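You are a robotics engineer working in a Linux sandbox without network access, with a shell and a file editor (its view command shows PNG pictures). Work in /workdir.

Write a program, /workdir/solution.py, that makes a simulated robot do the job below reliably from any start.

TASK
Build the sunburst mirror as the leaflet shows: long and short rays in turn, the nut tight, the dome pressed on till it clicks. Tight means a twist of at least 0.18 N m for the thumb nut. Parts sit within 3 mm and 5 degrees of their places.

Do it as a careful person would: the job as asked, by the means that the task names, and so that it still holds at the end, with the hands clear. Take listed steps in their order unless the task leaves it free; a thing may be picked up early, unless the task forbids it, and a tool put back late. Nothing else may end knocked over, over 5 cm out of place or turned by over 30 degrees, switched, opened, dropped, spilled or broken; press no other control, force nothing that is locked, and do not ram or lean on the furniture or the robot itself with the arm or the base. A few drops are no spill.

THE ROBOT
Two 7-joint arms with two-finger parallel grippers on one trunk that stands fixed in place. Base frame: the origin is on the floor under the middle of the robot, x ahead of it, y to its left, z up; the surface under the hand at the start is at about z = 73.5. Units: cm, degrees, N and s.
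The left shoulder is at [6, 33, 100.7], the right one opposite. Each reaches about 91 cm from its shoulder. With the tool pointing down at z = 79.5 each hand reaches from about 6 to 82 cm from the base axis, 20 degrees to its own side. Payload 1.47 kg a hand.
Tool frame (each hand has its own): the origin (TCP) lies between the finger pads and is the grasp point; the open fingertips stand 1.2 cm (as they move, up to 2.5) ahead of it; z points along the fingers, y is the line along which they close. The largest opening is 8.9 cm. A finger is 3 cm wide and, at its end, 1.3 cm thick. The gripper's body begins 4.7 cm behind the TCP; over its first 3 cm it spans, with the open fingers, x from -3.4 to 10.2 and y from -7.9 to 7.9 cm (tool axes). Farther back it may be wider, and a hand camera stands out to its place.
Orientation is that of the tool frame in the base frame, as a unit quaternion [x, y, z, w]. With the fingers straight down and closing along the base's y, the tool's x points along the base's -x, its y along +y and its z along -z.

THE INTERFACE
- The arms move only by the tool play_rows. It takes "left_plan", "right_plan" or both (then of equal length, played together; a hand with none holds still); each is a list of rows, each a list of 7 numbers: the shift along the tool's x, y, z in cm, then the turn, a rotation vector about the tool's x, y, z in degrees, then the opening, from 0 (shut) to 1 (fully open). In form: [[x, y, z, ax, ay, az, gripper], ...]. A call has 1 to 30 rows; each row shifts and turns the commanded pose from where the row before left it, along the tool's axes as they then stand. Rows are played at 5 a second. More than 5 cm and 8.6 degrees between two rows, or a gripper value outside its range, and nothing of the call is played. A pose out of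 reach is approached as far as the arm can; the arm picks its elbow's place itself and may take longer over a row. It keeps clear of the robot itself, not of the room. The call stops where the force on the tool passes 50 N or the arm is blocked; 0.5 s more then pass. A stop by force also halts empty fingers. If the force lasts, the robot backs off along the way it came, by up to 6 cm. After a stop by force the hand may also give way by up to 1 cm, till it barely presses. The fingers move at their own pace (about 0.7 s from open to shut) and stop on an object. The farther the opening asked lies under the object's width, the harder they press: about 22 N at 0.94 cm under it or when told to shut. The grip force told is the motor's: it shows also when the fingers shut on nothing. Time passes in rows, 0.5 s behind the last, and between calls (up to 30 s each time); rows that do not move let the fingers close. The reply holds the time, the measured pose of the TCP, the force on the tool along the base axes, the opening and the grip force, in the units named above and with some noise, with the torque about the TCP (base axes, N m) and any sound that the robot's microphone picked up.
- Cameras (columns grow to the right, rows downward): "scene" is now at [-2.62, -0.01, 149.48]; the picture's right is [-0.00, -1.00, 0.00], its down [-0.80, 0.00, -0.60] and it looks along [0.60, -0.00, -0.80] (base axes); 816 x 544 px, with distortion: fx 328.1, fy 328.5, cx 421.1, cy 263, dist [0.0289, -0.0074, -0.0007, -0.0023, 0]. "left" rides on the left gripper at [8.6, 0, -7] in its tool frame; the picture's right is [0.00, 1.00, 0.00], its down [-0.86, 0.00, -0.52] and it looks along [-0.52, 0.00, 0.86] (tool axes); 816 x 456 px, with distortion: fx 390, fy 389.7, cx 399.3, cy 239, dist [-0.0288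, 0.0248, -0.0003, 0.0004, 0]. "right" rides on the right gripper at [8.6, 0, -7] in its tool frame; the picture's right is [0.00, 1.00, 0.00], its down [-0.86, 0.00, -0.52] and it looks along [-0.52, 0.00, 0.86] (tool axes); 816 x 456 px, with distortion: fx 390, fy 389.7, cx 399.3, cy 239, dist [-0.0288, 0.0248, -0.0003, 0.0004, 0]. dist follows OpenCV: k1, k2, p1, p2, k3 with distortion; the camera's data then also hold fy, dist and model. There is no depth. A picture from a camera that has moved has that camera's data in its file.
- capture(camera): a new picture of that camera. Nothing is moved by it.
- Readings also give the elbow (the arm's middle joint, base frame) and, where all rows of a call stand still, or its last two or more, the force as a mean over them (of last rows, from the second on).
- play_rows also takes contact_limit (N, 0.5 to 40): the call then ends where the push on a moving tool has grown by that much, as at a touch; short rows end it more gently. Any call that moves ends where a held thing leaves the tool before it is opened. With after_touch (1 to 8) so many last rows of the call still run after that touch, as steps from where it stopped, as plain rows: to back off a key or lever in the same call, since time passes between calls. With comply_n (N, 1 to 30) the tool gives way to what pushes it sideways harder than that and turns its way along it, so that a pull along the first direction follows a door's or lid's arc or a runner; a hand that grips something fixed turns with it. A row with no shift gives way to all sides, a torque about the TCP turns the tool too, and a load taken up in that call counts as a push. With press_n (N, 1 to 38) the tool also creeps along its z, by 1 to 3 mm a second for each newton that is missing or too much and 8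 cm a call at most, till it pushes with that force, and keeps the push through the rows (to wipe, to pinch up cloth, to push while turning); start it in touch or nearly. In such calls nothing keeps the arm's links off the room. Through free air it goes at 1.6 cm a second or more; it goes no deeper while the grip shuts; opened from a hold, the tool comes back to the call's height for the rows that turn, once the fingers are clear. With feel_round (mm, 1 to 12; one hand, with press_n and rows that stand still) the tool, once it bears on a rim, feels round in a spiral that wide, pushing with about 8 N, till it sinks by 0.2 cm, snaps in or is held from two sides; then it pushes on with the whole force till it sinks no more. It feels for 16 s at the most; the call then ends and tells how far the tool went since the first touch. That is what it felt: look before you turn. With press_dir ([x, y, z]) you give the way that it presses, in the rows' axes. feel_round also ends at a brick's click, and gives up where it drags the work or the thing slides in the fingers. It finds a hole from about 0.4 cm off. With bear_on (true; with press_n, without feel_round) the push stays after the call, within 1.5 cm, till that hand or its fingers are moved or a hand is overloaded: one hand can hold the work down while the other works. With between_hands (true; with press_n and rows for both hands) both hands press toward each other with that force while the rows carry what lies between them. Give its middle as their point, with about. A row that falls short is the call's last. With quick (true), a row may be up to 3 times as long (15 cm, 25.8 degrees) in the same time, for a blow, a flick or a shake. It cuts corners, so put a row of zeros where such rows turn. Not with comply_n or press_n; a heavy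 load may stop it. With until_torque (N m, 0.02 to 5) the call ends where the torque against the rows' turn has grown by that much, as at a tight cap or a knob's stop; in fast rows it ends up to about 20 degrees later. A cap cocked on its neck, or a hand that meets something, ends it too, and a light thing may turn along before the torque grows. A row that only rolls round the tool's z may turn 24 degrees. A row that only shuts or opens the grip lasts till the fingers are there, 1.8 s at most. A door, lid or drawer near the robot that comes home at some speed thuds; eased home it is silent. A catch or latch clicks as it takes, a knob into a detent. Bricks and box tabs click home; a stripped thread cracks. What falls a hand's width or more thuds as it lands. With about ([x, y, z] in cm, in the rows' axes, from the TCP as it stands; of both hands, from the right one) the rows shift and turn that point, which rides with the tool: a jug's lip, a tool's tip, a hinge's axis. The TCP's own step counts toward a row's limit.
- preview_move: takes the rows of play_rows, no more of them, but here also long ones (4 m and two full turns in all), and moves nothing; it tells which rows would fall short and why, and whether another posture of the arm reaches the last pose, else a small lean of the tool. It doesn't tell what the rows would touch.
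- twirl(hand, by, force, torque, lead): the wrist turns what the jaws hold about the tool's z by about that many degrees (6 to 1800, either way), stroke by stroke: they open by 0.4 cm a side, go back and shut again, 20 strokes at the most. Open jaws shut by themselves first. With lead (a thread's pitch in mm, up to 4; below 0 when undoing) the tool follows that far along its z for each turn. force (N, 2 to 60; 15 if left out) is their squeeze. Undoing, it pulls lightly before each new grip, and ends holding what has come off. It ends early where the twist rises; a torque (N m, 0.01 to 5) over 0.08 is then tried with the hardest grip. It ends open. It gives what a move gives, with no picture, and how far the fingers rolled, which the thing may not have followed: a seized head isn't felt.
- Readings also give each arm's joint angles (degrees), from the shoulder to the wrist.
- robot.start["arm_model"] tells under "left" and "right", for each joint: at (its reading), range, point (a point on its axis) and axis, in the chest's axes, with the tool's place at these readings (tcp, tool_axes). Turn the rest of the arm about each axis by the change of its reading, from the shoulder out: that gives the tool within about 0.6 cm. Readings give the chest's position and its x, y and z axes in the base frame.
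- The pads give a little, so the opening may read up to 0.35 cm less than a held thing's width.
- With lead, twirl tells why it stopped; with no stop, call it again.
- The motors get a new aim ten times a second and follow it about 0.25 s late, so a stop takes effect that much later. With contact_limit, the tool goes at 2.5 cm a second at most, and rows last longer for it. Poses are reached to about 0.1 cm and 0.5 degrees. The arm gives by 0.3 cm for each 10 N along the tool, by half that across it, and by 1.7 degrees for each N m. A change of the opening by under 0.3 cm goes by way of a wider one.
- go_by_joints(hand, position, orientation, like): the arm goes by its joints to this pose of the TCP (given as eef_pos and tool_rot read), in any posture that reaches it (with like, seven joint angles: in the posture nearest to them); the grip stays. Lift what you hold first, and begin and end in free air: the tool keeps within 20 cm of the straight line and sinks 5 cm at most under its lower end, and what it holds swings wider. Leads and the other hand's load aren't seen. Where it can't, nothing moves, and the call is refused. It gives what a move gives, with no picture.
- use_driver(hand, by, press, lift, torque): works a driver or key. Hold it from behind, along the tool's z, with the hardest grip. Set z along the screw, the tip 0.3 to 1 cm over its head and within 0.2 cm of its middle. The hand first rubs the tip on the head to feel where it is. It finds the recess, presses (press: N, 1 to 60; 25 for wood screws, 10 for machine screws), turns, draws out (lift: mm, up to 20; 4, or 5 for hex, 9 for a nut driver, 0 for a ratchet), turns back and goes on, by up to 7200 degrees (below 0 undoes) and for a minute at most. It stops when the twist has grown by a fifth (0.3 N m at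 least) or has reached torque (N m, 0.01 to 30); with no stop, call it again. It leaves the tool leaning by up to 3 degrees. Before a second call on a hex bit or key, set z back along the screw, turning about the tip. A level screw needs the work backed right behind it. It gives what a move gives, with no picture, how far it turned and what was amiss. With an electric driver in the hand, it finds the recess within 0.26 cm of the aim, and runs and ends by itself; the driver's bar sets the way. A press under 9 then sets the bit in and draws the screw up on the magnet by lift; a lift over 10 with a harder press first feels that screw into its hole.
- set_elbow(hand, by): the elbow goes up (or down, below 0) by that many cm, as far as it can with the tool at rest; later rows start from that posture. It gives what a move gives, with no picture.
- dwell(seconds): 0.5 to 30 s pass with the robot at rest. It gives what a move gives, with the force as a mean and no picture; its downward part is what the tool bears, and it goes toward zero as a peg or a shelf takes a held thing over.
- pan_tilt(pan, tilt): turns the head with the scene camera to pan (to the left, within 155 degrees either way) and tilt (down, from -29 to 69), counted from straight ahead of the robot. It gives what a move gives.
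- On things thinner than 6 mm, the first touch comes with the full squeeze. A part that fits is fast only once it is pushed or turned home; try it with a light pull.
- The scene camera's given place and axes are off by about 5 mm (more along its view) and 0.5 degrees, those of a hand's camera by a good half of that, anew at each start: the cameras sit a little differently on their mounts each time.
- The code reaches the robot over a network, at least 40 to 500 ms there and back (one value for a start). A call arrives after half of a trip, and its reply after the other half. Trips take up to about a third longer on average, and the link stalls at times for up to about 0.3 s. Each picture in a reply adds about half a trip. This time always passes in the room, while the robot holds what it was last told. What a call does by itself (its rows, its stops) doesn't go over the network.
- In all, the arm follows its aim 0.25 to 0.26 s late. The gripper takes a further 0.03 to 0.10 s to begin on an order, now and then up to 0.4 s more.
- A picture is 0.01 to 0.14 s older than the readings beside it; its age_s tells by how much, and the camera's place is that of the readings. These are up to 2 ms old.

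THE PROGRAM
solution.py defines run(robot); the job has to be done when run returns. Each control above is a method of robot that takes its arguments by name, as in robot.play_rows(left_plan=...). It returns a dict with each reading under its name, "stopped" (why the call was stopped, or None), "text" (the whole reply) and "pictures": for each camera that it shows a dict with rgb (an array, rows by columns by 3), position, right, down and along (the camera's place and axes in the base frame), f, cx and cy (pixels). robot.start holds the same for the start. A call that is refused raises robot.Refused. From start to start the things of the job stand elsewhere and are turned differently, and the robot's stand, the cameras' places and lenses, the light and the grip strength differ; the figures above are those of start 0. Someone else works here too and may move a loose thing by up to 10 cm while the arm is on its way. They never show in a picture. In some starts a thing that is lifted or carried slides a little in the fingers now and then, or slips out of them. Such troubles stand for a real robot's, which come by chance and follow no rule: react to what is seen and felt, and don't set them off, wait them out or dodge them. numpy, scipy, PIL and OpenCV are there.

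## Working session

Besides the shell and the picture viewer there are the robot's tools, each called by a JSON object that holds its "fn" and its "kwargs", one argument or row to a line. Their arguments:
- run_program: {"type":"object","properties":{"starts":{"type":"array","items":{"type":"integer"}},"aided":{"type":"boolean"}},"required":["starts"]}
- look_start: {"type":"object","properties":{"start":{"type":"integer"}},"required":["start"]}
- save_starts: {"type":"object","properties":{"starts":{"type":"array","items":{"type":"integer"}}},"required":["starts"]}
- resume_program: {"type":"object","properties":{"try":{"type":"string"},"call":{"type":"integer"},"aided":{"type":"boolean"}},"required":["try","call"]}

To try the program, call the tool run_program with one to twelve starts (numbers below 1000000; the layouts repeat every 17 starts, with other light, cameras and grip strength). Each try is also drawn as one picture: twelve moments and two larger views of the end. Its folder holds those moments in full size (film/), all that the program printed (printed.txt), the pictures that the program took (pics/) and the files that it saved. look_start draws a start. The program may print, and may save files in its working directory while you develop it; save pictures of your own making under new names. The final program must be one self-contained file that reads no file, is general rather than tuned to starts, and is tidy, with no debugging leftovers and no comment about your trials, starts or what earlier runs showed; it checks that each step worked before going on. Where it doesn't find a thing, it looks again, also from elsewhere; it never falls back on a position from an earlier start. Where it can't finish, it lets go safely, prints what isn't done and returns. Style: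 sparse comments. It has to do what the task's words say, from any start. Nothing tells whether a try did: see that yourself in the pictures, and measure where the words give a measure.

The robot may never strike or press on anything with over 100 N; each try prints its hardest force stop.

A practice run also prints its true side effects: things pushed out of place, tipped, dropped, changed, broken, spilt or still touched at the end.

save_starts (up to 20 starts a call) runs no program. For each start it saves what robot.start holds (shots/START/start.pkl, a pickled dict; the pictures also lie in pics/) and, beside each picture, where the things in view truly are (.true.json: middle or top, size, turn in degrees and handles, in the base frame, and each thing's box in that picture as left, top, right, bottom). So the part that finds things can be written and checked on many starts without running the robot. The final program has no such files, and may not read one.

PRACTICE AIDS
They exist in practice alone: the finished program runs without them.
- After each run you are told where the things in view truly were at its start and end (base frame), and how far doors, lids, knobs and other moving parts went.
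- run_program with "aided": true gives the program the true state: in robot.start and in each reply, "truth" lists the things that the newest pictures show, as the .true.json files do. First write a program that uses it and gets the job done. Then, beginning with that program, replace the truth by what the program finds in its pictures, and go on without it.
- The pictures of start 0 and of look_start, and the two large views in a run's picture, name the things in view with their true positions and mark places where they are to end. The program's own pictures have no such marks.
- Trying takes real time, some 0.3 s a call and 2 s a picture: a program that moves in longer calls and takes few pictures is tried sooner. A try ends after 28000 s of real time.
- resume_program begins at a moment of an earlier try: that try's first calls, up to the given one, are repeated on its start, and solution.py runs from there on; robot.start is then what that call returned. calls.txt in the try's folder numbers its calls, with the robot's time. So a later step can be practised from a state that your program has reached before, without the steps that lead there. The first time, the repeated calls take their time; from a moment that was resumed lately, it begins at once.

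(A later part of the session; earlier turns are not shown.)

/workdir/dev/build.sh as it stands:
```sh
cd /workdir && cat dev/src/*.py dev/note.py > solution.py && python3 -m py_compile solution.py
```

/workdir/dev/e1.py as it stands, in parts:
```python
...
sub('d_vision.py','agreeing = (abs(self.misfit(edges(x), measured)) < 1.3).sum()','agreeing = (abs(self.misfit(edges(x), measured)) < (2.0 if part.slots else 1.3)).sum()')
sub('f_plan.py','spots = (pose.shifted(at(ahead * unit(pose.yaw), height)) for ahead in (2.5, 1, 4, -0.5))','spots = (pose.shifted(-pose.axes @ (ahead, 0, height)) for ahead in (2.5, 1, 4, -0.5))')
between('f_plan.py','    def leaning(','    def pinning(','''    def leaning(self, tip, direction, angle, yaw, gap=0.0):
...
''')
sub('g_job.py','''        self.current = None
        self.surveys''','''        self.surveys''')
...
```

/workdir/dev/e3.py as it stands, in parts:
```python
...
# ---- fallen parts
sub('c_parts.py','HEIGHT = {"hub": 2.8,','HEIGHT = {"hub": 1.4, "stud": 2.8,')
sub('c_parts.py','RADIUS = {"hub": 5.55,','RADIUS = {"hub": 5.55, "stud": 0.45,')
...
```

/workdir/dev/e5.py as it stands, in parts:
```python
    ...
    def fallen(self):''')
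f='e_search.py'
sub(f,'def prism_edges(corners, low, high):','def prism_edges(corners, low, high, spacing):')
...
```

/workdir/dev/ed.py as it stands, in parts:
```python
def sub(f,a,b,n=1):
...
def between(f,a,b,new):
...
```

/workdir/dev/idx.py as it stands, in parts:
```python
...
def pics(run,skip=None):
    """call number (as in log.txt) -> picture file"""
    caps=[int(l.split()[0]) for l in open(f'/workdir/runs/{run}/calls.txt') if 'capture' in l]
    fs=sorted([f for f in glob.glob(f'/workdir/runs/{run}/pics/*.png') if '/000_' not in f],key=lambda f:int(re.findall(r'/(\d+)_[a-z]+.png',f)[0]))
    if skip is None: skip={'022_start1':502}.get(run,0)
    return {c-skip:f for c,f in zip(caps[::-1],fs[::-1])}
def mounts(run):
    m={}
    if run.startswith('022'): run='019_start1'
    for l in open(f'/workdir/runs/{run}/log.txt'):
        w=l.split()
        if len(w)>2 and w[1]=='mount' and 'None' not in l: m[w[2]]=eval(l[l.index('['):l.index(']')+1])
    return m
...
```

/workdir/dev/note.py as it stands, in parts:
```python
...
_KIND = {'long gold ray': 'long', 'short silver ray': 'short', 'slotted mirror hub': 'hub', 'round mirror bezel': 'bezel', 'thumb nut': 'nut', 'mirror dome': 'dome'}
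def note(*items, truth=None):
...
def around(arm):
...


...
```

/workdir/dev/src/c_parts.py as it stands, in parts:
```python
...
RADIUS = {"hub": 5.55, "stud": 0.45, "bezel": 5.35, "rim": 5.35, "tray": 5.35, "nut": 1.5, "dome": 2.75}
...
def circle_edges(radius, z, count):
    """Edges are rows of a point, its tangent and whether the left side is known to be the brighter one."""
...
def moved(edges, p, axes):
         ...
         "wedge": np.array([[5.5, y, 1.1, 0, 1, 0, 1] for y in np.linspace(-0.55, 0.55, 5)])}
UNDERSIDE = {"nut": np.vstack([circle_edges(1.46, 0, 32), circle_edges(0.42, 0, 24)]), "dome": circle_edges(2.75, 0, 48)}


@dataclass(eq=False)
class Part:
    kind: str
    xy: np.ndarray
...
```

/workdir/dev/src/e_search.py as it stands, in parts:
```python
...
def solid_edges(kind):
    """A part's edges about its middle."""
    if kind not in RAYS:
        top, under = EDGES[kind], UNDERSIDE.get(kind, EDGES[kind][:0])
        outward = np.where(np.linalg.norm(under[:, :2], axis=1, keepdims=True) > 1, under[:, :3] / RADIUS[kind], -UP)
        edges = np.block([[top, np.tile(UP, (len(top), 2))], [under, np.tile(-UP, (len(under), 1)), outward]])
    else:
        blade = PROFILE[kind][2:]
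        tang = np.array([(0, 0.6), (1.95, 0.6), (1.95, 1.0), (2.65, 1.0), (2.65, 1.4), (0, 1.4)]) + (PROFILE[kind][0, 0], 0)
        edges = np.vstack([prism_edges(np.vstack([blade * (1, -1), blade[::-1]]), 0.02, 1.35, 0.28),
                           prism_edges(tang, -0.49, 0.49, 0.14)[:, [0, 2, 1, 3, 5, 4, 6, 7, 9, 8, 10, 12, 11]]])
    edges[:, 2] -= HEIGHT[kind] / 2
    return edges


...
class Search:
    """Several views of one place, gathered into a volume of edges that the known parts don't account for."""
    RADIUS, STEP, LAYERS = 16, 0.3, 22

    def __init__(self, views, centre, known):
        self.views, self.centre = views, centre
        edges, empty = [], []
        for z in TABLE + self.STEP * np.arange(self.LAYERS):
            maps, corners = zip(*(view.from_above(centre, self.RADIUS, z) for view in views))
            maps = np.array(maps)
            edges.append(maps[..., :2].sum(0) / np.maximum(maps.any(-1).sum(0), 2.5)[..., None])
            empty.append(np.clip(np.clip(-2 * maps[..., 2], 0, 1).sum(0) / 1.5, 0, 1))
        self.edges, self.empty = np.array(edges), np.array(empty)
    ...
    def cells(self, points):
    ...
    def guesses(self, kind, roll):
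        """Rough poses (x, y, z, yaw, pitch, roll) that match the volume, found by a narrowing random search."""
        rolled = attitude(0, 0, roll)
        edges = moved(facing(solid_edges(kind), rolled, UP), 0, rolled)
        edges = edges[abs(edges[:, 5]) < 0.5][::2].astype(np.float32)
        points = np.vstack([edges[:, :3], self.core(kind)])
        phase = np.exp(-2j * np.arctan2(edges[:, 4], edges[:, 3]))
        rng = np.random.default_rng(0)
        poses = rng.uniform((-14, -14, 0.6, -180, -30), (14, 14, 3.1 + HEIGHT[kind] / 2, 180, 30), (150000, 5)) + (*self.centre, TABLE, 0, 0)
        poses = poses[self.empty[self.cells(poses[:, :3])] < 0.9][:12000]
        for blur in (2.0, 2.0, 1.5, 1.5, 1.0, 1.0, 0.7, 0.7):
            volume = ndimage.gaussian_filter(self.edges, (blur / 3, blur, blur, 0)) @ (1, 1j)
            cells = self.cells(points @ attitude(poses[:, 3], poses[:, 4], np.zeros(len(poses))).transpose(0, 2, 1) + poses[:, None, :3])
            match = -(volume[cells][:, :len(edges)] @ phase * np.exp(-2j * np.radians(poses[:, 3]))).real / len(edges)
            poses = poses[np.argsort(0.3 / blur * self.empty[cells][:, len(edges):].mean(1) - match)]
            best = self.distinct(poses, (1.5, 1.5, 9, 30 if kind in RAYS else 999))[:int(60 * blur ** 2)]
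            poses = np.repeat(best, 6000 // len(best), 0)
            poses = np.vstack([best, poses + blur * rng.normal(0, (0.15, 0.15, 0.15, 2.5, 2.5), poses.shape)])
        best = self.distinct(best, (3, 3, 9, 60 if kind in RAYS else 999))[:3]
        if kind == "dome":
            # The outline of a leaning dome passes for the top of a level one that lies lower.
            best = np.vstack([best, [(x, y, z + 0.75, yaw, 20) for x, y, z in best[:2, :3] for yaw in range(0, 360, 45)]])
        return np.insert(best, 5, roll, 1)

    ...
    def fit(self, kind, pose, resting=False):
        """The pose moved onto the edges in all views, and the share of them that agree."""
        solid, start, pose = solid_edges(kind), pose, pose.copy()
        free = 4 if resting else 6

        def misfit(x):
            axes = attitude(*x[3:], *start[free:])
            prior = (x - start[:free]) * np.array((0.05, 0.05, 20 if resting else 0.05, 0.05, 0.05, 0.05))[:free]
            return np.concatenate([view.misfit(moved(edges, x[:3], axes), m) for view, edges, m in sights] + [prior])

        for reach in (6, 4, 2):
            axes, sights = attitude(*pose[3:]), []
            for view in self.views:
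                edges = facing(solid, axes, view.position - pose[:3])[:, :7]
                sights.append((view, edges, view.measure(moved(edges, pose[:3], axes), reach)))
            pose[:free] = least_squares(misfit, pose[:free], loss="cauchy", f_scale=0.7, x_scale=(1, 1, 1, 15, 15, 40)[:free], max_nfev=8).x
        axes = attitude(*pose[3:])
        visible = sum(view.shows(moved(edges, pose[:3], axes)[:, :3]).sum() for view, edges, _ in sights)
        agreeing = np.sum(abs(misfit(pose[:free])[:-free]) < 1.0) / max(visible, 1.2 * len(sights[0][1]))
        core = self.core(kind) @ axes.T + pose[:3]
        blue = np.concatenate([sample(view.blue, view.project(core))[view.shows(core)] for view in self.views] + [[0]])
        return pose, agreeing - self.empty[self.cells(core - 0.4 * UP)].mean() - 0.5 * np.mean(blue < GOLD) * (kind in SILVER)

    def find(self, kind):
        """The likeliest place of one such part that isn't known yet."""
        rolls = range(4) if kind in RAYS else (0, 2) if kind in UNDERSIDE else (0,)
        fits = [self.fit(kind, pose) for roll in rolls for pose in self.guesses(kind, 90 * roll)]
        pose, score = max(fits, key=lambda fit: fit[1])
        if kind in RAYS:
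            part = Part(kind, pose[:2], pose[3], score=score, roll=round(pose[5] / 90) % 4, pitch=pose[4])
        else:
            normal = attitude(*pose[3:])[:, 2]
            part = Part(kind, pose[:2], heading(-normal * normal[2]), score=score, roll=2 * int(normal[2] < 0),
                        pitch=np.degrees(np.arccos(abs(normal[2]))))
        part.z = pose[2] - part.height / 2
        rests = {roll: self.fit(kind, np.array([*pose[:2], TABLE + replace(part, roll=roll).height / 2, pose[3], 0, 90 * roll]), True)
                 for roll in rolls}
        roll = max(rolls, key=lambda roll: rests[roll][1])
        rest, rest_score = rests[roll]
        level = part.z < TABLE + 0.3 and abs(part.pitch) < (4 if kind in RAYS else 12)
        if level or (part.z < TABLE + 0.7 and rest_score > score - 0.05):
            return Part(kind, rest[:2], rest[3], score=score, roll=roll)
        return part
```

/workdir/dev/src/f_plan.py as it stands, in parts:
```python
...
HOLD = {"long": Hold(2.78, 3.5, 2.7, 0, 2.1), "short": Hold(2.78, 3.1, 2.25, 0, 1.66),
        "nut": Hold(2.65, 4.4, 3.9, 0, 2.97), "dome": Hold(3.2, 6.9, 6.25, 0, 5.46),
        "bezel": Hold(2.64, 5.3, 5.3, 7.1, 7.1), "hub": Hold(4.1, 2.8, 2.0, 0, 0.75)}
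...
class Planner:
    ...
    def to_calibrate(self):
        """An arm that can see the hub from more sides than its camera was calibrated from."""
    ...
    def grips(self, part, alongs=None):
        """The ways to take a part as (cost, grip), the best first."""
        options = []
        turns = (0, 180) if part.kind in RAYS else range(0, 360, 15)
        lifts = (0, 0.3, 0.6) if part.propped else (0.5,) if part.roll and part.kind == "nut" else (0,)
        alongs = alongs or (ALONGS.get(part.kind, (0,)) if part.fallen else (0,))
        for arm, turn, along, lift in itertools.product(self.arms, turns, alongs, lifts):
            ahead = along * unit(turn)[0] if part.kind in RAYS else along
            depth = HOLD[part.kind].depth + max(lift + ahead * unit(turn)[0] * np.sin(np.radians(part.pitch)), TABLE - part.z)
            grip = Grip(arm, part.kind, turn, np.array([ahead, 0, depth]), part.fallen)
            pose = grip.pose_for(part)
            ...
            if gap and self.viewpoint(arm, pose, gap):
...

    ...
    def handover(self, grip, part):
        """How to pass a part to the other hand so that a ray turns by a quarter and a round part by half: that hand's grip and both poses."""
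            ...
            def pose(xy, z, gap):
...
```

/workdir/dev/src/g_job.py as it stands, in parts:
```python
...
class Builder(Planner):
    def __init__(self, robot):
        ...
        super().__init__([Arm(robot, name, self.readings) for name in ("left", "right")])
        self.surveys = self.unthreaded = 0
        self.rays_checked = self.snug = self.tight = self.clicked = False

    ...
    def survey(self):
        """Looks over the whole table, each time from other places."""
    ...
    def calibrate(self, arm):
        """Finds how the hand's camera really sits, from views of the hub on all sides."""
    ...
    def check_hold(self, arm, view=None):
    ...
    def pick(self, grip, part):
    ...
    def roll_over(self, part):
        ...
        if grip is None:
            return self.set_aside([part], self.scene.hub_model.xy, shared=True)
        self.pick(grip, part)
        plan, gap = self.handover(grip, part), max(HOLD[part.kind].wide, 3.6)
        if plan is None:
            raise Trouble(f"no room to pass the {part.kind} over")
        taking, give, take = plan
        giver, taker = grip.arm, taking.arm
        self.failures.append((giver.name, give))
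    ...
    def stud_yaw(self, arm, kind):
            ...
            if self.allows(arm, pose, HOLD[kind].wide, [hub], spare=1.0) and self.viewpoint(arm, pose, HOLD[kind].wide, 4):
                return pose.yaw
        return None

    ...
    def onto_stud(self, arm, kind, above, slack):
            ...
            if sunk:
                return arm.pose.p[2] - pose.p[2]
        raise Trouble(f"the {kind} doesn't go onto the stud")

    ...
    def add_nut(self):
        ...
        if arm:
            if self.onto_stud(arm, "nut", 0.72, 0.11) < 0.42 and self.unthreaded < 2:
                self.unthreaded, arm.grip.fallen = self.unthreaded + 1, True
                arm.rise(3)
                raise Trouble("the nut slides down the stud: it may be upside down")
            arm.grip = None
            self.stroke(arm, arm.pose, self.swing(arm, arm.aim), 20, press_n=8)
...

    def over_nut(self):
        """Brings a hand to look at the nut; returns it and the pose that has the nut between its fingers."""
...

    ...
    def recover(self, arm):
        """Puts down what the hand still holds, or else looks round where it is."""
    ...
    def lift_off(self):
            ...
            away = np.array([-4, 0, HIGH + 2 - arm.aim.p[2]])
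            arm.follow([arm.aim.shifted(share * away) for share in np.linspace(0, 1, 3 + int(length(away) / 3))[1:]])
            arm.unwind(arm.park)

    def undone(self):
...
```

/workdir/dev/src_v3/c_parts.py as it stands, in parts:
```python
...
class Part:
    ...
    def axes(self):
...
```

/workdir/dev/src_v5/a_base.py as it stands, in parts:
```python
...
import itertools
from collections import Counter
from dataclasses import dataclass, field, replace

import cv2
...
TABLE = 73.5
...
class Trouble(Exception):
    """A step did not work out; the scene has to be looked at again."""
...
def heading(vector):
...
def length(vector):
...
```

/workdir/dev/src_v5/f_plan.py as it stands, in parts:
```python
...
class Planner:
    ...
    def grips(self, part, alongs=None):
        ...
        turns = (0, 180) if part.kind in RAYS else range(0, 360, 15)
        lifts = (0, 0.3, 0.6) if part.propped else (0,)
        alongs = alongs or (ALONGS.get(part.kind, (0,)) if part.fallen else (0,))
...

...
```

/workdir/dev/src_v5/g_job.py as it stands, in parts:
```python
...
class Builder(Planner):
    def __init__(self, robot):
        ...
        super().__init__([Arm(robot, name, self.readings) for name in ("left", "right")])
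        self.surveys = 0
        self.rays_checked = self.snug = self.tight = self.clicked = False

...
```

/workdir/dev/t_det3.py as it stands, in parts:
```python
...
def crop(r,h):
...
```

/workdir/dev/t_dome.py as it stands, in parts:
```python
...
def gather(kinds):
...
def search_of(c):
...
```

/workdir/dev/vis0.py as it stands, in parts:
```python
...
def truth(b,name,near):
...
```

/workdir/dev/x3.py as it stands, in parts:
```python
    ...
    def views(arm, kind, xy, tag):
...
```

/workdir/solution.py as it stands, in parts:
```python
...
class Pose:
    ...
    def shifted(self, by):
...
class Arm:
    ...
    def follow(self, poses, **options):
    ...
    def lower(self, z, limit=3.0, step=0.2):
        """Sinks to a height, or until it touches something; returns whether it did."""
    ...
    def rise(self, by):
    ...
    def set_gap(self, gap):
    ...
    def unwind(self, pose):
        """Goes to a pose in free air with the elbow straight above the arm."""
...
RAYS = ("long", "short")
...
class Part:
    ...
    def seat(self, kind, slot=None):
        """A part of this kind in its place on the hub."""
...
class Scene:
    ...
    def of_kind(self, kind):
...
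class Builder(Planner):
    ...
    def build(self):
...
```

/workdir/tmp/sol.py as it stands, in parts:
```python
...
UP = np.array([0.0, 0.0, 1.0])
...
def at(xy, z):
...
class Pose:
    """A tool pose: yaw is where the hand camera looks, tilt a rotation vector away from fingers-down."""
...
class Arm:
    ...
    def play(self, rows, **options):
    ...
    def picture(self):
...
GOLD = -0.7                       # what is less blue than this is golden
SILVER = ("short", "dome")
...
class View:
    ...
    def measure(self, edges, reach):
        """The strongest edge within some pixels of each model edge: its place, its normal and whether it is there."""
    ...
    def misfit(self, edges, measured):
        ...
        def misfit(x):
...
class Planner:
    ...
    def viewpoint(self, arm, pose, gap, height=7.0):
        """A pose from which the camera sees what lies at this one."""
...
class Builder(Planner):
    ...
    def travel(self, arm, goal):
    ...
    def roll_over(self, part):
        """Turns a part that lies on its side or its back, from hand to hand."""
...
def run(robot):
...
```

```bash
cd /workdir/dev; python3 - <<'E'
from ed import *
sub('e_search.py','rolls = range(4) if kind in RAYS else (0, 2) if kind in UNDERSIDE else (0,)','rolls = range(4) if kind in RAYS else (0, 2) if kind == "nut" else (0,)')
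sub('e_search.py','''        if level or (part.z < TABLE + 0.7 and rest_score > score - 0.05):
            return Part(kind, rest[:2], rest[3], score=score, roll=roll)
        return part
''','''        if level or (part.z < TABLE + 0.7 and rest_score > score - 0.05):
            part = Part(kind, rest[:2], rest[3], score=score, roll=roll)
        return replace(part, roll=0) if kind == "nut" else part       # its two faces look too much alike
''')
sub('f_plan.py','lifts = (0, 0.3, 0.6) if part.propped else (0.5,) if part.roll and part.kind == "nut" else (0,)','lifts = (0, 0.3, 0.6) if part.propped else (0,)')
sub('g_job.py','''        self.pick(grip, part)
        plan, gap = self.handover(grip, part), max(HOLD[part.kind].wide, 3.6)
''','''        self.pick(grip, part)
        self.pass_over(grip, part)

    def pass_over(self, grip, part):
        plan, gap = self.handover(grip, part), max(HOLD[part.kind].wide, 3.6)
''')
sub('g_job.py','        self.surveys = self.unthreaded = 0\n','        self.surveys = 0\n')
sub('g_job.py','''            if self.onto_stud(arm, "nut", 0.72, 0.11) < 0.42 and self.unthreaded < 2:
                self.unthreaded, arm.grip.fallen = self.unthreaded + 1, True
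                arm.rise(3)
                raise Trouble("the nut slides down the stud: it may be upside down")
''','''            above = self.onto_stud(arm, "nut", 0.72, 0.11)
            if above < 0.45:
                return self.flip_nut(arm, above)
''')
sub('g_job.py','''    def over_nut(self):''','''    def flip_nut(self, arm, above):
        """A nut that slides down the stud is upside down: takes it by its upper half and turns it over."""
        arm.lower(arm.pose.p[2] - above)
        arm.set_gap(HOLD["nut"].wide)
        arm.rise(0.5)
        arm.set_gap(0)
        arm.grip.offset[2] = arm.pose.p[2] - self.hub.seat("nut").z
        arm.rise(3)
        self.check_hold(arm)
        self.pass_over(arm.grip, replace(self.hub.seat("nut"), roll=2))

    def over_nut(self):''')
# general robustness
sub('g_job.py','''            arm.follow([arm.aim.shifted(share * away) for share in np.linspace(0, 1, 3 + int(length(away) / 3))[1:]])
            arm.unwind(arm.park)''','''            arm.follow([arm.aim.shifted(share * away) for share in np.linspace(0, 1, 3 + int(length(away) / 3))[1:]])
            with suppress(Trouble):
                arm.unwind(arm.park)''')
sub('a_base.py','from collections import Counter\n','from collections import Counter\nfrom contextlib import suppress\n')
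E
cat > xres.py <<'E'


def _inject(self):
    """State of a resumed try, from the truth."""
    for arm in self.arms:
        arm.set_gap(max(arm.opening, 4.0))
    self.lift_off()
    self.robot.pan_tilt(pan=0, tilt=50)
    T = self.robot.capture(camera="scene")["truth"]
    h = next(t for t in T if "hub" in t["name"]); xy = np.array(h["centre"][:2])
    hub = Part("hub", xy, h["yaw"] % 30)
    for t in T:
        k, d = _KIND.get(t["name"]), np.array(t["centre"][:2]) - xy
        if k in RAYS and length(d) < 9:
            hub.slots[int(round((heading(d) - hub.yaw) / 30)) % 12] = k
    hub.stack = [k for k in ("bezel", "nut") if any(_KIND.get(t["name"]) == k and length(np.array(t["centre"][:2]) - xy) < 1 for t in T)]
    note("inject", hub, len(hub.slots), hub.stack)
    self.scene.hub_model = hub
    self.rays_checked = len(hub.slots) == 12
    self.snug = self.tight = "nut" in hub.stack
    self.lift_off = lambda: None
    self.survey()
    while self.to_calibrate():
        self.calibrate(self.to_calibrate())
    self.current = self.arms[1]
E
cat > x5.py <<'E'


_build = Builder.build


def _test(self):
    _inject(self)
    for kind in ("dome", "dome", "nut"):
        part = self.scene.of_kind(kind)[0] if self.scene.of_kind(kind) else _X["last"]
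        if part not in self.scene.parts: self.scene.parts.append(part)
        part.roll, part.pitch, part.z = 2, 0, TABLE
        _put = self.put
        def put(arm, spot): _X["last"] = spot; return _put(arm, spot)
        self.put = put
        try:
            if kind == "nut": HOLD["nut"].depth += 0.5
            grip = next(grip for _, grip in self.grips(part, (0,)) if self.handover(grip, part))
            self.pick(grip, part)
            if kind == "nut": HOLD["nut"].depth -= 0.5
            self.pass_over(grip, part)
        except Trouble as e:
            note("TROUBLE", e, around(self.current)); self.recover(self.current)
        self.put = _put
        note("flipped", kind, around(self.current))
    _build(self)


_X = {}
Builder.build = _test
E
sh build.sh; cat xres.py x5.py >> ../solution.py; python3 lint.py ../solution.py; sed -n 418,424p ../runs/028_start36/calls.txt
```

```text
undefined set()
unknown attrs {'copy'}
unused ['__post_init__', '__getattr__']
418 892.4 s play_rows
419 894.1 s play_rows
420 896.9 s play_rows
421 897.1 s capture
422 903.1 s play_rows
423 904.0 s go_by_joints
424 905.5 s play_rows
```

{"fn": "resume_program", "kwargs": {
  "try": "028_start36",
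  "call": 421,
  "aided": true
}}

```text
start 36: the program crashed; ended at 1054 s after 60 calls; force stops 0; side effects: none; picture: runs/031_start36/film.png
truly, at the start (base frame, cm): slotted mirror hub middle [50.1, 0.9, 74.9], turned 168.0 degrees; long gold ray middle [34.4, -3.4, 74.2], turned -134.0 degrees; short silver ray middle [66.3, -3.2, 74.2], turned -14.0 degrees; long gold ray middle [37.5, 39.7, 74.2], turned 75.0 degrees; short silver ray middle [62.1, -14.4, 74.2], turned -86.0 degrees; long gold ray middle [41.6, 23.1, 74.2], turned -91.0 degrees; short silver ray middle [32.5, -40.6, 74.2], turned -152.0 degrees; long gold ray middle [70.3, 4.9, 74.2], turned -22.0 degrees; short silver ray middle [54.3, -17.1, 74.2], turned 106.0 degrees; long gold ray middle [66.3, 15.4, 74.2], turned -32.0 degrees; short silver ray middle [46.2, -27.5, 74.2], turned -162.0 degrees; long gold ray middle [37.1, 8.2, 74.2], turned 52.0 degrees; short silver ray middle [61.8, -28.5, 74.2], turned -63.0 degrees; round mirror bezel middle [53.0, 34.2, 74.2], turned -12.0 degrees; thumb nut middle [46.3, -44.5, 74.1], turned -173.0 degrees; mirror dome middle [42.7, -18.5, 74.6], turned 147.0 degrees
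truly, at the end (base frame, cm): slotted mirror hub middle [49.9, 1.2, 74.9], turned 169.0 degrees; long gold ray middle [41.8, -1.6, 74.2], turned -160.0 degrees; short silver ray middle [66.2, -3.3, 74.2], turned -13.0 degrees; long gold ray middle [56.3, -4.6, 74.2], turned -43.0 degrees; short silver ray middle [52.1, -5.4, 74.2], turned -71.0 degrees; long gold ray middle [48.3, -7.3, 74.2], turned -101.0 degrees; short silver ray middle [47.7, 7.7, 74.2], turned 109.0 degrees; long gold ray middle [58.0, 3.8, 74.2], turned 17.0 degrees; short silver ray middle [43.1, 2.5, 74.2], turned 168.0 degrees; long gold ray middle [51.6, 9.5, 74.2], turned 77.0 degrees; short silver ray middle [45.3, -4.1, 74.2], turned -132.0 degrees; long gold ray middle [43.5, 6.8, 74.2], turned 138.0 degrees; short silver ray middle [54.5, 6.4, 74.2], turned 47.0 degrees; round mirror bezel middle [49.8, 1.2, 75.6], turned -49.0 degrees; thumb nut middle [46.3, -44.5, 74.1], turned -173.0 degrees; mirror dome middle [42.7, -18.5, 74.6], turned 147.0 degrees
Traceback (most recent call last):
  File "solution.py", line 2012, in run
    _run(_Spy(robot))
    ~~~~^^^^^^^^^^^^^
  File "solution.py", line 1941, in run
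    Builder(robot).build()
    ~~~~~~~~~~~~~~~~~~~~^^
  File "solution.py", line 2048, in _test
    _inject(self)
    ~~~~~~~^^^^^^
  File "solution.py", line 2040, in _inject
    self.calibrate(self.to_calibrate())
    ~~~~~~~~~~~~~~^^^^^^^^^^^^^^^^^^^^^
  File "solution.py", line 1356, in calibrate
    raise Trouble("the views of the hub don't agree")
<run_path>.Trouble: the views of the hub don't agree
```

```bash
cd /workdir/dev; grep mount ../runs/028_start36/log.txt; python3 - <<'E'
import idx
m=idx.mounts('028_start36')
s=open('xres.py').read()
s=s.replace('''    while self.to_calibrate():
        self.calibrate(self.to_calibrate())
''','')
s=s.replace('''    note("inject"''','''    for slot in range(12):
        hub.slots.setdefault(slot, hub.slots.get((slot + 6) % 12))
    for arm in self.arms:
        arm.mount, arm.calibrated = np.array(_MOUNTS[arm.name]), 5
    note("inject"''')
open('xres.py','w').write(s)
E
cat > res.sh <<'E'
cd /workdir/dev; sh build.sh; python3 -c "import idx; print('\n_MOUNTS =', idx.mounts('$1'))" >> ../solution.py; shift; cat xres.py "$@" >> ../solution.py; python3 lint.py ../solution.py
E
sh res.sh 028_start36 x5.py
```

```text
  43 mount left [-0.19, 0.14, 0.35, -0.08, 0.19, -0.05] 5
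  56 mount right [-0.0, 0.16, 0.04, -0.09, 0.03, -0.24] 5
 489 stroke stopped in row 5 (right hand): the torque grew by the amount asked; the commanded pose is now the measured one [50.07, 1.17, 78.11] -37.04 [-0.01, -0.04, 0.02] 2.92 | true [0.12, 0.07] z 75.9 yaw -32.0 t0
 506 stroke stopped in row 14 (right hand): the torque grew by the amount asked; the commanded pose is now the measured one [50.07, 1.16, 78.05] -33.68 [0.0, 0.01, -0.06] 2.91 | true [0.07, -0.0] z 75.9 yaw -55.0 t0
 513 stroke stopped in row 5 (right hand): the torque grew by the amount asked; the commanded pose is now the measured one [50.05, 1.12, 78.09] -4.36 [-0.01, -0.04, -0.19] 2.90 | true [0.07, -0.0] z 75.9 yaw -57.0 t0
undefined set()
unknown attrs {'copy'}
unused ['__getattr__', '__post_init__']
```

{"fn": "resume_program", "kwargs": {
  "try": "028_start36",
  "call": 421,
  "aided": true
}}

```text
start 36: the program ran to its end; ended at 3835 s after 1432 calls; force stops 0; side effects: none; picture: runs/032_start36/film.png
truly, at the start (base frame, cm): slotted mirror hub middle [50.1, 0.9, 74.9], turned 168.0 degrees; long gold ray middle [34.4, -3.4, 74.2], turned -134.0 degrees; short silver ray middle [66.3, -3.2, 74.2], turned -14.0 degrees; long gold ray middle [37.5, 39.7, 74.2], turned 75.0 degrees; short silver ray middle [62.1, -14.4, 74.2], turned -86.0 degrees; long gold ray middle [41.6, 23.1, 74.2], turned -91.0 degrees; short silver ray middle [32.5, -40.6, 74.2], turned -152.0 degrees; long gold ray middle [70.3, 4.9, 74.2], turned -22.0 degrees; short silver ray middle [54.3, -17.1, 74.2], turned 106.0 degrees; long gold ray middle [66.3, 15.4, 74.2], turned -32.0 degrees; short silver ray middle [46.2, -27.5, 74.2], turned -162.0 degrees; long gold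 ray middle [37.1, 8.2, 74.2], turned 52.0 degrees; short silver ray middle [61.8, -28.5, 74.2], turned -63.0 degrees; round mirror bezel middle [53.0, 34.2, 74.2], turned -12.0 degrees; thumb nut middle [46.3, -44.5, 74.1], turned -173.0 degrees; mirror dome middle [42.7, -18.5, 74.6], turned 147.0 degrees
truly, at the end (base frame, cm): slotted mirror hub middle [50.8, 2.5, 74.9], turned 158.0 degrees; long gold ray middle [42.3, 1.4, 74.2], turned -172.0 degrees; short silver ray middle [66.2, -3.3, 74.2], turned -13.0 degrees; long gold ray middle [56.1, -4.2, 74.2], turned -52.0 degrees; short silver ray middle [51.8, -4.4, 74.2], turned -82.0 degrees; long gold ray middle [47.6, -5.4, 74.2], turned -113.0 degrees; short silver ray middle [49.9, 9.4, 74.2], turned 98.0 degrees; long gold ray middle [59.3, 3.7, 74.2], turned 9.0 degrees; short silver ray middle [44.4, 5.2, 74.2], turned 158.0 degrees; long gold ray middle [54.0, 10.4, 74.2], turned 69.0 degrees; short silver ray middle [45.3, -1.7, 74.2], turned -142.0 degrees; long gold ray middle [45.6, 9.3, 74.2], turned 128.0 degrees; short silver ray middle [56.3, 6.8, 74.2], turned 39.0 degrees; round mirror bezel middle [50.8, 2.5, 75.6], turned -69.0 degrees; thumb nut middle [50.8, 2.5, 75.9], turned 33.0 degrees; mirror dome middle [38.0, -15.2, 74.6], turned 164.0 degrees
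the nut is not where it was
the nut doesn't come tight
the nut doesn't come tight
the nut doesn't come tight
the nut doesn't come tight
the nut doesn't come tight
the nut doesn't come tight
the nut doesn't come tight
the nut doesn't come tight
Not done: dome, tightening the nut, the dome's click
```

```bash
cd /workdir; grep -vE "stroke|pin " runs/032_start36/log.txt | cut -c1-250 | head -70
```

```text
   8 inject <hub 49.90 1.20 19.0 z0.00 s0.00> 12 ['bezel']
  36 survey [('dome', 1.37)] 3
  41 grasp right <dome 42.61 -18.56 0.0 z0.00 s1.37> 195 6.90 5.47 [-0.02, -0.05, -0.05]
  53 handover right [0.0, -0.07, -0.03] [0.1, -0.04, 0.05] 5.47 5.37 [-0.5, 1.8, 3.2] [-1.3, 6.9, -4.0, 150.3, 85.2, 92.1, -157.5] [18.5, 12.5, 9.3, 142.4, 114.6, 77.0, -67.9]
  79 search <dome 37.76 -15.15 16.6 z1.22 s0.61> roll 0 pitch 20.30 | true [0.14, 0.05] z 74.7 yaw -146.0 t180
  79 flipped dome left [39.5, -14.8, 90.5] o0.99 dome[37.9,-15.1,74.7]-146.0
  90 grasp right <dome 37.76 -15.15 16.6 z0.00 s1.61> 195 6.90 5.50 [0.02, -0.02, -0.06]
 105 handover right [-0.05, -0.08, -0.1] [0.15, -0.1, 0.0] 5.50 5.48 [-1.0, 1.2, 3.7] [6.4, 7.1, -11.8, 150.3, 85.6, 93.1, -157.4] [18.5, 12.7, 9.4, 142.3, 114.8, 77.1, -68.4]
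 128 search <dome 37.95 -15.23 -80.3 z0.00 s0.73> roll 0 pitch 0.00 | true [0.05, 0.03] z 74.6 yaw 164.0 t0
 128 flipped dome left [39.5, -14.9, 90.5] o1.01 dome[38.0,-15.2,74.6]164.0
 139 grasp right <nut 46.45 -44.91 0.0 z0.00 s1.47> 165 4.40 2.96 [0.01, 0.04, -0.08]
 154 handover right [-0.05, -0.01, 0.24] [-0.04, 0.07, 0.03] 2.88 2.92 [0.8, -0.4, -1.0] [-8.5, 7.2, 2.2, 150.2, 84.3, 92.7, -157.8] [17.3, 11.8, 10.1, 143.0, 114.1, 76.8, -68.0]
 180 search <nut 44.93 -17.08 -89.5 z0.00 s0.91> roll 0 pitch 0.00 | true [-0.03, -0.02] z 74.1 yaw 147.0 t180
 180 flipped nut left [46.6, -16.7, 90.4] o0.92 nut[44.9,-17.1,74.1]147.0
 190 TROUBLE the nut is not where it was 1313.50 right [42.4, -17.7, 92.2] o4.44 nut[44.9,-17.1,74.1]147.0;dome[38.0,-15.2,74.6]164.0
 190 
 202 search <nut 44.96 -17.12 72.9 z0.00 s0.90> roll 0 pitch 0.00 | true [-0.06, 0.02] z 74.1 yaw 147.0 t180
 206 sight <nut 44.91 -17.10 72.9 z0.00 s1.30> | true [-0.01, -0.0] z 74.1 yaw 147.0 t180
 209 grasp right <nut 44.91 -17.10 72.9 z0.00 s1.30> 90 4.40 2.90 [-0.03, 0.07, -0.06]
 213 gauge <nut 51.80 -0.45 -132.5 z6.63 s0.43> [0.11, -0.01] best 0.43 0.11 | true [-0.03, 0.07] z 80.7 yaw -58.0 t180
 213 sight <hub 49.86 1.16 19.1 z0.00 s1.68> | true [0.04, 0.04] z 74.9 yaw 169.0 t0
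 219   stir 0.12 -0.13
 219 stud [-0.05, 0.06, 0.59] | true [-0.06, 0.14] z 76.5 yaw -58.0 t180
 226 sight <hub 49.93 1.30 18.7 z0.00 s1.62> | true [-0.03, -0.0] z 74.9 yaw 168.0 t0
 226 stacked <nut 49.80 1.31 18.7 z2.45 s0.50> [-0.14, 0.01] z 3.25 | true [0.2, -0.01] z 75.9 yaw 103.0 t180
 231 sight <hub 49.94 1.34 18.7 z0.00 s1.64> | true [-0.04, -0.04] z 74.9 yaw 168.0 t0
 304 sight <hub 50.10 1.42 16.6 z0.00 s1.76> | true [-0.0, -0.02] z 74.9 yaw 167.0 t0
 358 helper clock: 1672.2
left_eef_pos: [38.26, -2.26, 77.11]
left_tool_rot: [0.727, -0.539, 0.254, -0.341]
left_ft_force: [-2.8, 2.2, 10.6]
left_still pressing with: 10
left_torque: [0.09, -0.07, 0.03]
left_opening: 0.0
left_finger_force: 22.0
left_joint angles [0.15, -0.1, -0.34] [37.3, 28.5, 29.5, 128.3, -84.7, 63.1, 58.0] [38.11, -2.16, 77.45] 466.62 [14.3, -47.91, 0.0]
 363 TROUBLE the nut doesn't come tight 1684.70 right [50.0, 1.3, 81.0] o4.46 hub[50.1,1.3,74.9]166.0;bezel[50.1,1.4,75.6]-52.0;nut[50.1,1.3,75.9]144.0
 363 
 379 sight <hub 50.12 1.35 16.3 z0.00 s1.71> | true [-0.02, -0.05] z 74.9 yaw 166.0 t0
 487 sight <hub 50.60 1.44 14.3 z0.00 s1.78> | true [0.0, -0.04] z 74.9 yaw 164.0 t0
 546 helper clock: 2046.7
left_eef_pos: [54.01, 13.34, 77.6]
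left_tool_rot: [0.724, 0.545, -0.337, 0.257]
left_ft_force: [-0.9, -0.1, 9.2]
left_still pressing with: 10
left_torque: [-0.09, 0.09, -0.04]
left_opening: 0.0
left_finger_force: 22.0
left_joint angles: [0.05, -0.03, -0.0] [-9.1, 36.9, 15.7, 109.4, 48.5, 58.1, 43.2] [53.96, 13.37, 77.6] 254.27 [-48.13, 13.56, 0.0]
 551 TROUBLE the nut doesn't come tight 2058.50 right [50.5, 1.5, 81.1] o4.39 hub[50.6,1.5,74.9]164.0;bezel[50.5,1.5,75.6]-56.0;nut[50.5,1.5,75.9]65.0
 551 
 566 sight <hub 50.65 1.49 13.9 z0.00 s1.69> | true [-0.05, 0.01] z 74.9 yaw 164.0 t0
 640 sight <hub 50.82 1.59 12.3 z0.00 s1.73> | true [-0.02, 0.01] z 74.9 yaw 162.0 t0
 692 helper clock: 2342.9
left_eef_pos: [38.77, -1.0, 77.59]
left_tool_rot: [-0.097, 0.899, 0.048, 0.424]
left_ft_force: [-1.3, 2.1, 9.7]
left_still pressing with: 10
left_torque: [0.02, -0.04, 0.0]
left_opening: 0.0
left_finger_force: 22.1
left_joint angles: [- [0.05, 0.04, -0.01] [-54.0, -46.9, 115.2, 138.2, -37.0, 14.9, -59.4] [38.72, -1.04, 77.6] 372.26 [10.62, -48.86, 0.0]
 698 TROUBLE the nut doesn't come tight 2357.90 right [50.8, 1.8, 81.2] o4.4 hub[50.7,1.7,74.9]164.0;bezel[50.7,1.7,75.6]-58.0;nut[50.7,1.8,75.9]-82.0
 698 
 713 sight <hub 50.77 1.67 12.9 z0.00 s1.67> | true [-0.07, 0.03] z 74.9 yaw 164.0 t0
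 796 sight <hub 50.77 1.52 11.6 z0.00 s1.73> | true [0.03, -0.02] z 74.9 yaw 162.0 t0
 855 helper clock: 2663.2
left_eef_pos: [54.84, 13.22, 77.61]
left_tool_rot: [0.735, 0.53, -0.345, 0.246]
left_ft_force: [-3.2, 1.0, 9.0]
```

```bash
cd /workdir/dev; python3 - <<'E'
s=open('idx.py').read()
s=s.replace("{'022_start1':502}","{'022_start1':502,'032_start36':421}").replace("    if run.startswith('022'): run='019_start1'","    if run.startswith('022'): run='019_start1'\n    if run.endswith('start36'): run='028_start36'")
open('idx.py','w').write(s)
s=open('t_dome.py').read()
s=s.replace("m=re.match(r' *\\d+ sight <hub (\\S+) (\\S+) (\\S+)',l)","m=re.match(r' *\\d+ (?:sight|inject) <hub (\\S+) (\\S+) (\\S+)',l)")
open('t_dome.py','w').write(s)
E
cat > t_d2.py <<'E'
from t_dome import *
C=[c for c in gather(['dome']) if c['tilt']==180]; c=C[0]; S=search_of(c)
x=np.array([*c['true']]); row=[]
for v in S.views[:4]:
    row.append(cv2.warpAffine(v.picture["rgb"][:,:,::-1].copy(),crop(v,x,r=4,size=300),(300,300),flags=cv2.INTER_CUBIC))
cv2.imwrite('../tmp/v.png',np.hstack(row))
zs=(0.2,0.6,0.9,1.05,1.15,1.3)
print(zs)
for r in np.arange(1.3,2.9,0.1):
  print(round(r,1),[round(float(np.mean([np.mean(abs(v.misfit(E,v.measure(E,2)))<1)*v.measure(E,2)[2].mean() for v in S.views for E in [moved(circle_edges(r,z,56),x,np.eye(3))] if v.measure(E,2)[2].any()]+[])),2) for z in zs])
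E
python3 t_d2.py 2>/dev/null
```

```text
(0.2, 0.6, 0.9, 1.05, 1.15, 1.3)
1.3 [0.12, 0.2, 0.19, 0.14, 0.12, 0.1]
1.4 [0.27, 0.27, 0.23, 0.19, 0.18, 0.16]
1.5 [0.49, 0.4, 0.12, 0.21, 0.38, 0.46]
1.6 [0.44, 0.25, 0.62, 0.7, 0.41, 0.2]
1.7 [0.23, 0.68, 0.39, 0.15, 0.11, 0.36]
1.8 [0.28, 0.29, 0.41, 0.78, 0.91, 0.71]
1.9 [0.31, 0.18, 0.35, 0.2, 0.07, 0.05]
2.0 [0.1, 0.26, 0.03, 0.0, 0.0, 0.0]
2.1 [0.17, 0.04, 0.0, 0.0, nan, nan]
2.2 [0.17, 0.0, nan, nan, nan, nan]
2.3 [0.0, nan, 0.0, 0.0, nan, nan]
2.4 [0.0, nan, 0.02, 0.02, 0.02, 0.0]
2.5 [0.04, 0.0, 0.0, 0.0, 0.0, 0.0]
2.6 [0.24, 0.16, 0.04, 0.0, 0.04, 0.17]
2.7 [0.16, 0.31, 0.46, 0.63, 0.82, 0.68]
2.8 [0.22, 0.24, 0.55, 0.51, 0.41, 0.29]
```

View /workdir/tmp/v.png

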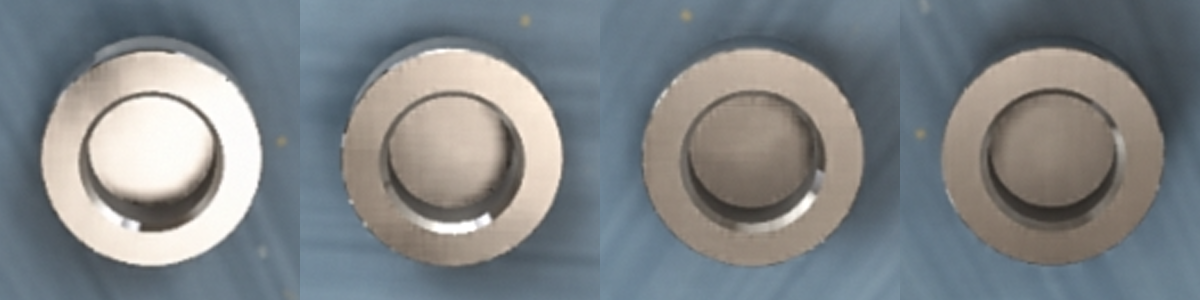

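```bash
cd /workdir/dev; python3 - <<'E'
from ed import *
between('c_parts.py','UNDERSIDE = ','\n\n@dataclass(eq=False)','''UNDERSIDE = {"nut": np.vstack([circle_edges(1.46, 0, 32), circle_edges(0.42, 0, 24)]),
             "dome": np.vstack([circle_edges(2.72, 0, 40), circle_edges(1.8, 0, 40)])}
''')
sub('e_search.py','keepdims=True) > 1, under','keepdims=True) > RADIUS[kind] - 0.1, under')
sub('e_search.py','(0, 2) if kind == "nut" else (0,)','(0, 2) if kind in UNDERSIDE else (0,)')
sub('e_search.py','''            part = Part(kind, rest[:2], rest[3], score=score, roll=roll)
        return replace(part, roll=0) if kind == "nut" else part       # its two faces look too much alike
''','''            return Part(kind, rest[:2], rest[3], score=score, roll=roll)
        return part
''')
sub('e_search.py','''        return pose, agreeing - self.empty[self.cells(core - 0.4 * UP)].mean() - 0.5 * np.mean(blue < GOLD) * (kind in SILVER)
''','''        doubt = self.DOUBT.get(kind, 0) * (axes[2, 2] < 0) + 0.5 * np.mean(blue < GOLD) * (kind in SILVER)
        return pose, agreeing - self.empty[self.cells(core - 0.4 * UP)].mean() - doubt
''')
sub('e_search.py','''    RADIUS, STEP, LAYERS = 16, 0.3, 22
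''','''    RADIUS, STEP, LAYERS = 16, 0.3, 22
    DOUBT = {"nut": 0.28, "dome": 0.1}       # against upside down, since the outline of an upright part fits that too
''')
sub('e_search.py','''            best = np.vstack([best, [(x, y, z + 0.75''','''            best = np.vstack([best, [(x, y, z + 0.75''')
sub('e_search.py','        if kind == "dome":\n','        if kind == "dome" and roll == 0:\n')
sub('f_plan.py','lifts = (0, 0.3, 0.6) if part.propped else (0,)','lifts = (0, 0.3, 0.6) if part.propped else (0.5,) if part.roll and part.kind == "nut" else (0,)')
sub('g_job.py','''        self.pick(grip, part)
        self.pass_over(grip, part)

    def pass_over(self, grip, part):
''','''        self.pick(grip, part)
''')
between('g_job.py','    def flip_nut','    def over_nut','')
sub('g_job.py','''                return arm.pose.p[2] - pose.p[2]
''','''                return pose
''')
sub('g_job.py','''            above = self.onto_stud(arm, "nut", 0.72, 0.11)
            if above < 0.45:
                return self.flip_nut(arm, above)
''','''            seated = self.onto_stud(arm, "nut", 0.72, 0.11).p[2]
            arm.lower(seated + 0.1, 4.0, 0.15)
            note("thread", arm.pose.p[2] - seated, self.readings[arm.name + "_ft_force"])
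            if arm.pose.p[2] < seated + 0.35:
                arm.grip.fallen = True
                arm.rise(3)
                raise Trouble("the nut slides down the stud: it may be upside down")
''')
E
python3 t_dome.py dome,nut
```

```text
029_start29 981 nut real t180 old0.53 | s0.61 d0.09 dz0.05 pitch1 roll2 3s
029_start29 1009 nut real t180 old0.43 | s0.67 d0.10 dz0.00 pitch0 roll2 4s
029_start31 1083 dome real t22 old0.2 | s0.67 d0.05 dz-0.05 pitch24 roll0 6s
029_start31 1137 dome none t22 old0.11 | s0.11 d63.02 dz1.40 pitch16 roll0 6s
029_start55 951 nut real t37 old0.88 | s0.82 d0.05 dz0.12 pitch39 roll0 3s
029_start55 979 nut real t0 old0.74 | s0.72 d0.07 dz0.00 pitch0 roll0 3s
029_start55 1131 dome real t1 old0.56 | s0.56 d0.05 dz-0.02 pitch0 roll0 6s
029_start55 1160 dome real t0 old0.98 | s0.89 d0.07 dz0.05 pitch0 roll0 5s
029_start57 711 dome real t0 old0.45 | s0.47 d0.07 dz0.14 pitch2 roll0 5s
029_start57 735 dome real t0 old0.98 | s0.84 d0.07 dz0.05 pitch0 roll0 4s
032_start36 79 dome real t180 old0.61 | s0.80 d0.02 dz-0.05 pitch0 roll2 5s
032_start36 128 dome real t0 old0.73 | s0.76 d0.05 dz0.05 pitch0 roll0 4s
032_start36 180 nut real t180 old0.91 | s0.63 d0.04 dz0.00 pitch0 roll2 3s
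```

```bash
cd /workdir/dev; cat > x6.py <<'E'


import time as _time
_X = {"drops": [], "rng": np.random.default_rng(5)}
_bring = Builder.bring


def _dropping(self, arm, yaw, height):
    if not _X["drop"]:
        return _bring(self, arm, yaw, height)
    rng, kind, hub = _X["rng"], arm.grip.kind, self.scene.hub
    goal = self.viewpoint(arm, Pose(at(hub.xy, TABLE + arm.grip.offset[2]), yaw), 4.0, height)
    d = goal.p - arm.aim.p; d[2] = 0; d /= length(d)
    self.travel(arm, goal.shifted(-d * rng.uniform(5, 14)))
    step = (arm.aim.axes.T @ d * rng.uniform(0.3, 2.5)).tolist(); wide = HOLD[kind].wide + 1
    arm.play([step + [0, 0, 0, arm.gap]] * 2 + [step + [0, 0, 0, wide]] * 2 + [[0] * 6 + [wide]] * 3); arm.aim = arm.pose; arm.gap = wide
    raise Trouble("TESTDROP " + kind)


def _stop(*a, **k):
    raise Trouble("TESTSTOP")


def _until(self, word):
    for _ in range(7):
        try:
            if _X.get("troubled") or self.current.grip:
                _X["troubled"] = False
                self.recover(self.current)
            self.step()
        except Trouble as e:
            note("TROUBLE", e, self.readings["clock"], around(self.current), int(_time.time() - _X["t0"]))
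            _X["troubled"] = True
            if word in str(e):
                return True
        if _time.time() - _X["t0"] > 3300:
            break
    return False


def _test(self):
    _X["t0"] = _time.time()
    _inject(self)
    _X["drop"] = False
    part = self.scene.of_kind("nut")[0]; part.roll = 2
    self.roll_over(part)
    self.scene.of_kind("nut")[0].roll = 0
    self.stroke = _stop
    if not _until(self, "TESTSTOP"): return
    _X["drop"] = True
    for kind in ["nut"] * 6 + ["dome"] * 7:
        self.add_nut = self.add_dome if kind == "dome" else self.add_nut
        if not _until(self, "TESTDROP"): return


Builder.bring = _dropping
Builder.build = _test
E
sh res.sh 028_start36 x6.py
```

```text
undefined set()
unknown attrs {'copy'}
unused ['__getattr__', '__post_init__']
```

{"fn": "resume_program", "kwargs": {
  "try": "028_start36",
  "call": 421,
  "aided": true
}}

```text
start 36: the program ran to its end; ended at 1618 s after 318 calls; force stops 0; side effects: sun nut is still touched; picture: runs/033_start36/film.png
truly, at the start (base frame, cm): slotted mirror hub middle [50.1, 0.9, 74.9], turned 168.0 degrees; long gold ray middle [34.4, -3.4, 74.2], turned -134.0 degrees; short silver ray middle [66.3, -3.2, 74.2], turned -14.0 degrees; long gold ray middle [37.5, 39.7, 74.2], turned 75.0 degrees; short silver ray middle [62.1, -14.4, 74.2], turned -86.0 degrees; long gold ray middle [41.6, 23.1, 74.2], turned -91.0 degrees; short silver ray middle [32.5, -40.6, 74.2], turned -152.0 degrees; long gold ray middle [70.3, 4.9, 74.2], turned -22.0 degrees; short silver ray middle [54.3, -17.1, 74.2], turned 106.0 degrees; long gold ray middle [66.3, 15.4, 74.2], turned -32.0 degrees; short silver ray middle [46.2, -27.5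, 74.2], turned -162.0 degrees; long gold ray middle [37.1, 8.2, 74.2], turned 52.0 degrees; short silver ray middle [61.8, -28.5, 74.2], turned -63.0 degrees; round mirror bezel middle [53.0, 34.2, 74.2], turned -12.0 degrees; thumb nut middle [46.3, -44.5, 74.1], turned -173.0 degrees; mirror dome middle [42.7, -18.5, 74.6], turned 147.0 degrees
truly, at the end (base frame, cm): slotted mirror hub middle [49.6, 1.4, 74.9], turned 169.0 degrees; long gold ray middle [41.6, -1.5, 74.2], turned -160.0 degrees; short silver ray middle [66.2, -3.3, 74.2], turned -13.0 degrees; long gold ray middle [56.0, -4.3, 74.2], turned -42.0 degrees; short silver ray middle [51.9, -5.2, 74.2], turned -71.0 degrees; long gold ray middle [48.0, -7.0, 74.2], turned -100.0 degrees; short silver ray middle [47.4, 7.9, 74.2], turned 110.0 degrees; long gold ray middle [57.8, 4.0, 74.2], turned 17.0 degrees; short silver ray middle [42.8, 2.7, 74.2], turned 169.0 degrees; long gold ray middle [51.4, 9.7, 74.2], turned 77.0 degrees; short silver ray middle [45.1, -3.9, 74.2], turned -130.0 degrees; long gold ray middle [43.2, 7.0, 74.2], turned 138.0 degrees; short silver ray middle [54.2, 6.6, 74.2], turned 49.0 degrees; round mirror bezel middle [49.6, 1.4, 75.6], turned -49.0 degrees; thumb nut middle [30.2, -45.9, 101.8], turned 144.0 degrees; mirror dome middle [42.7, -18.5, 74.6], turned 147.0 degrees
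```

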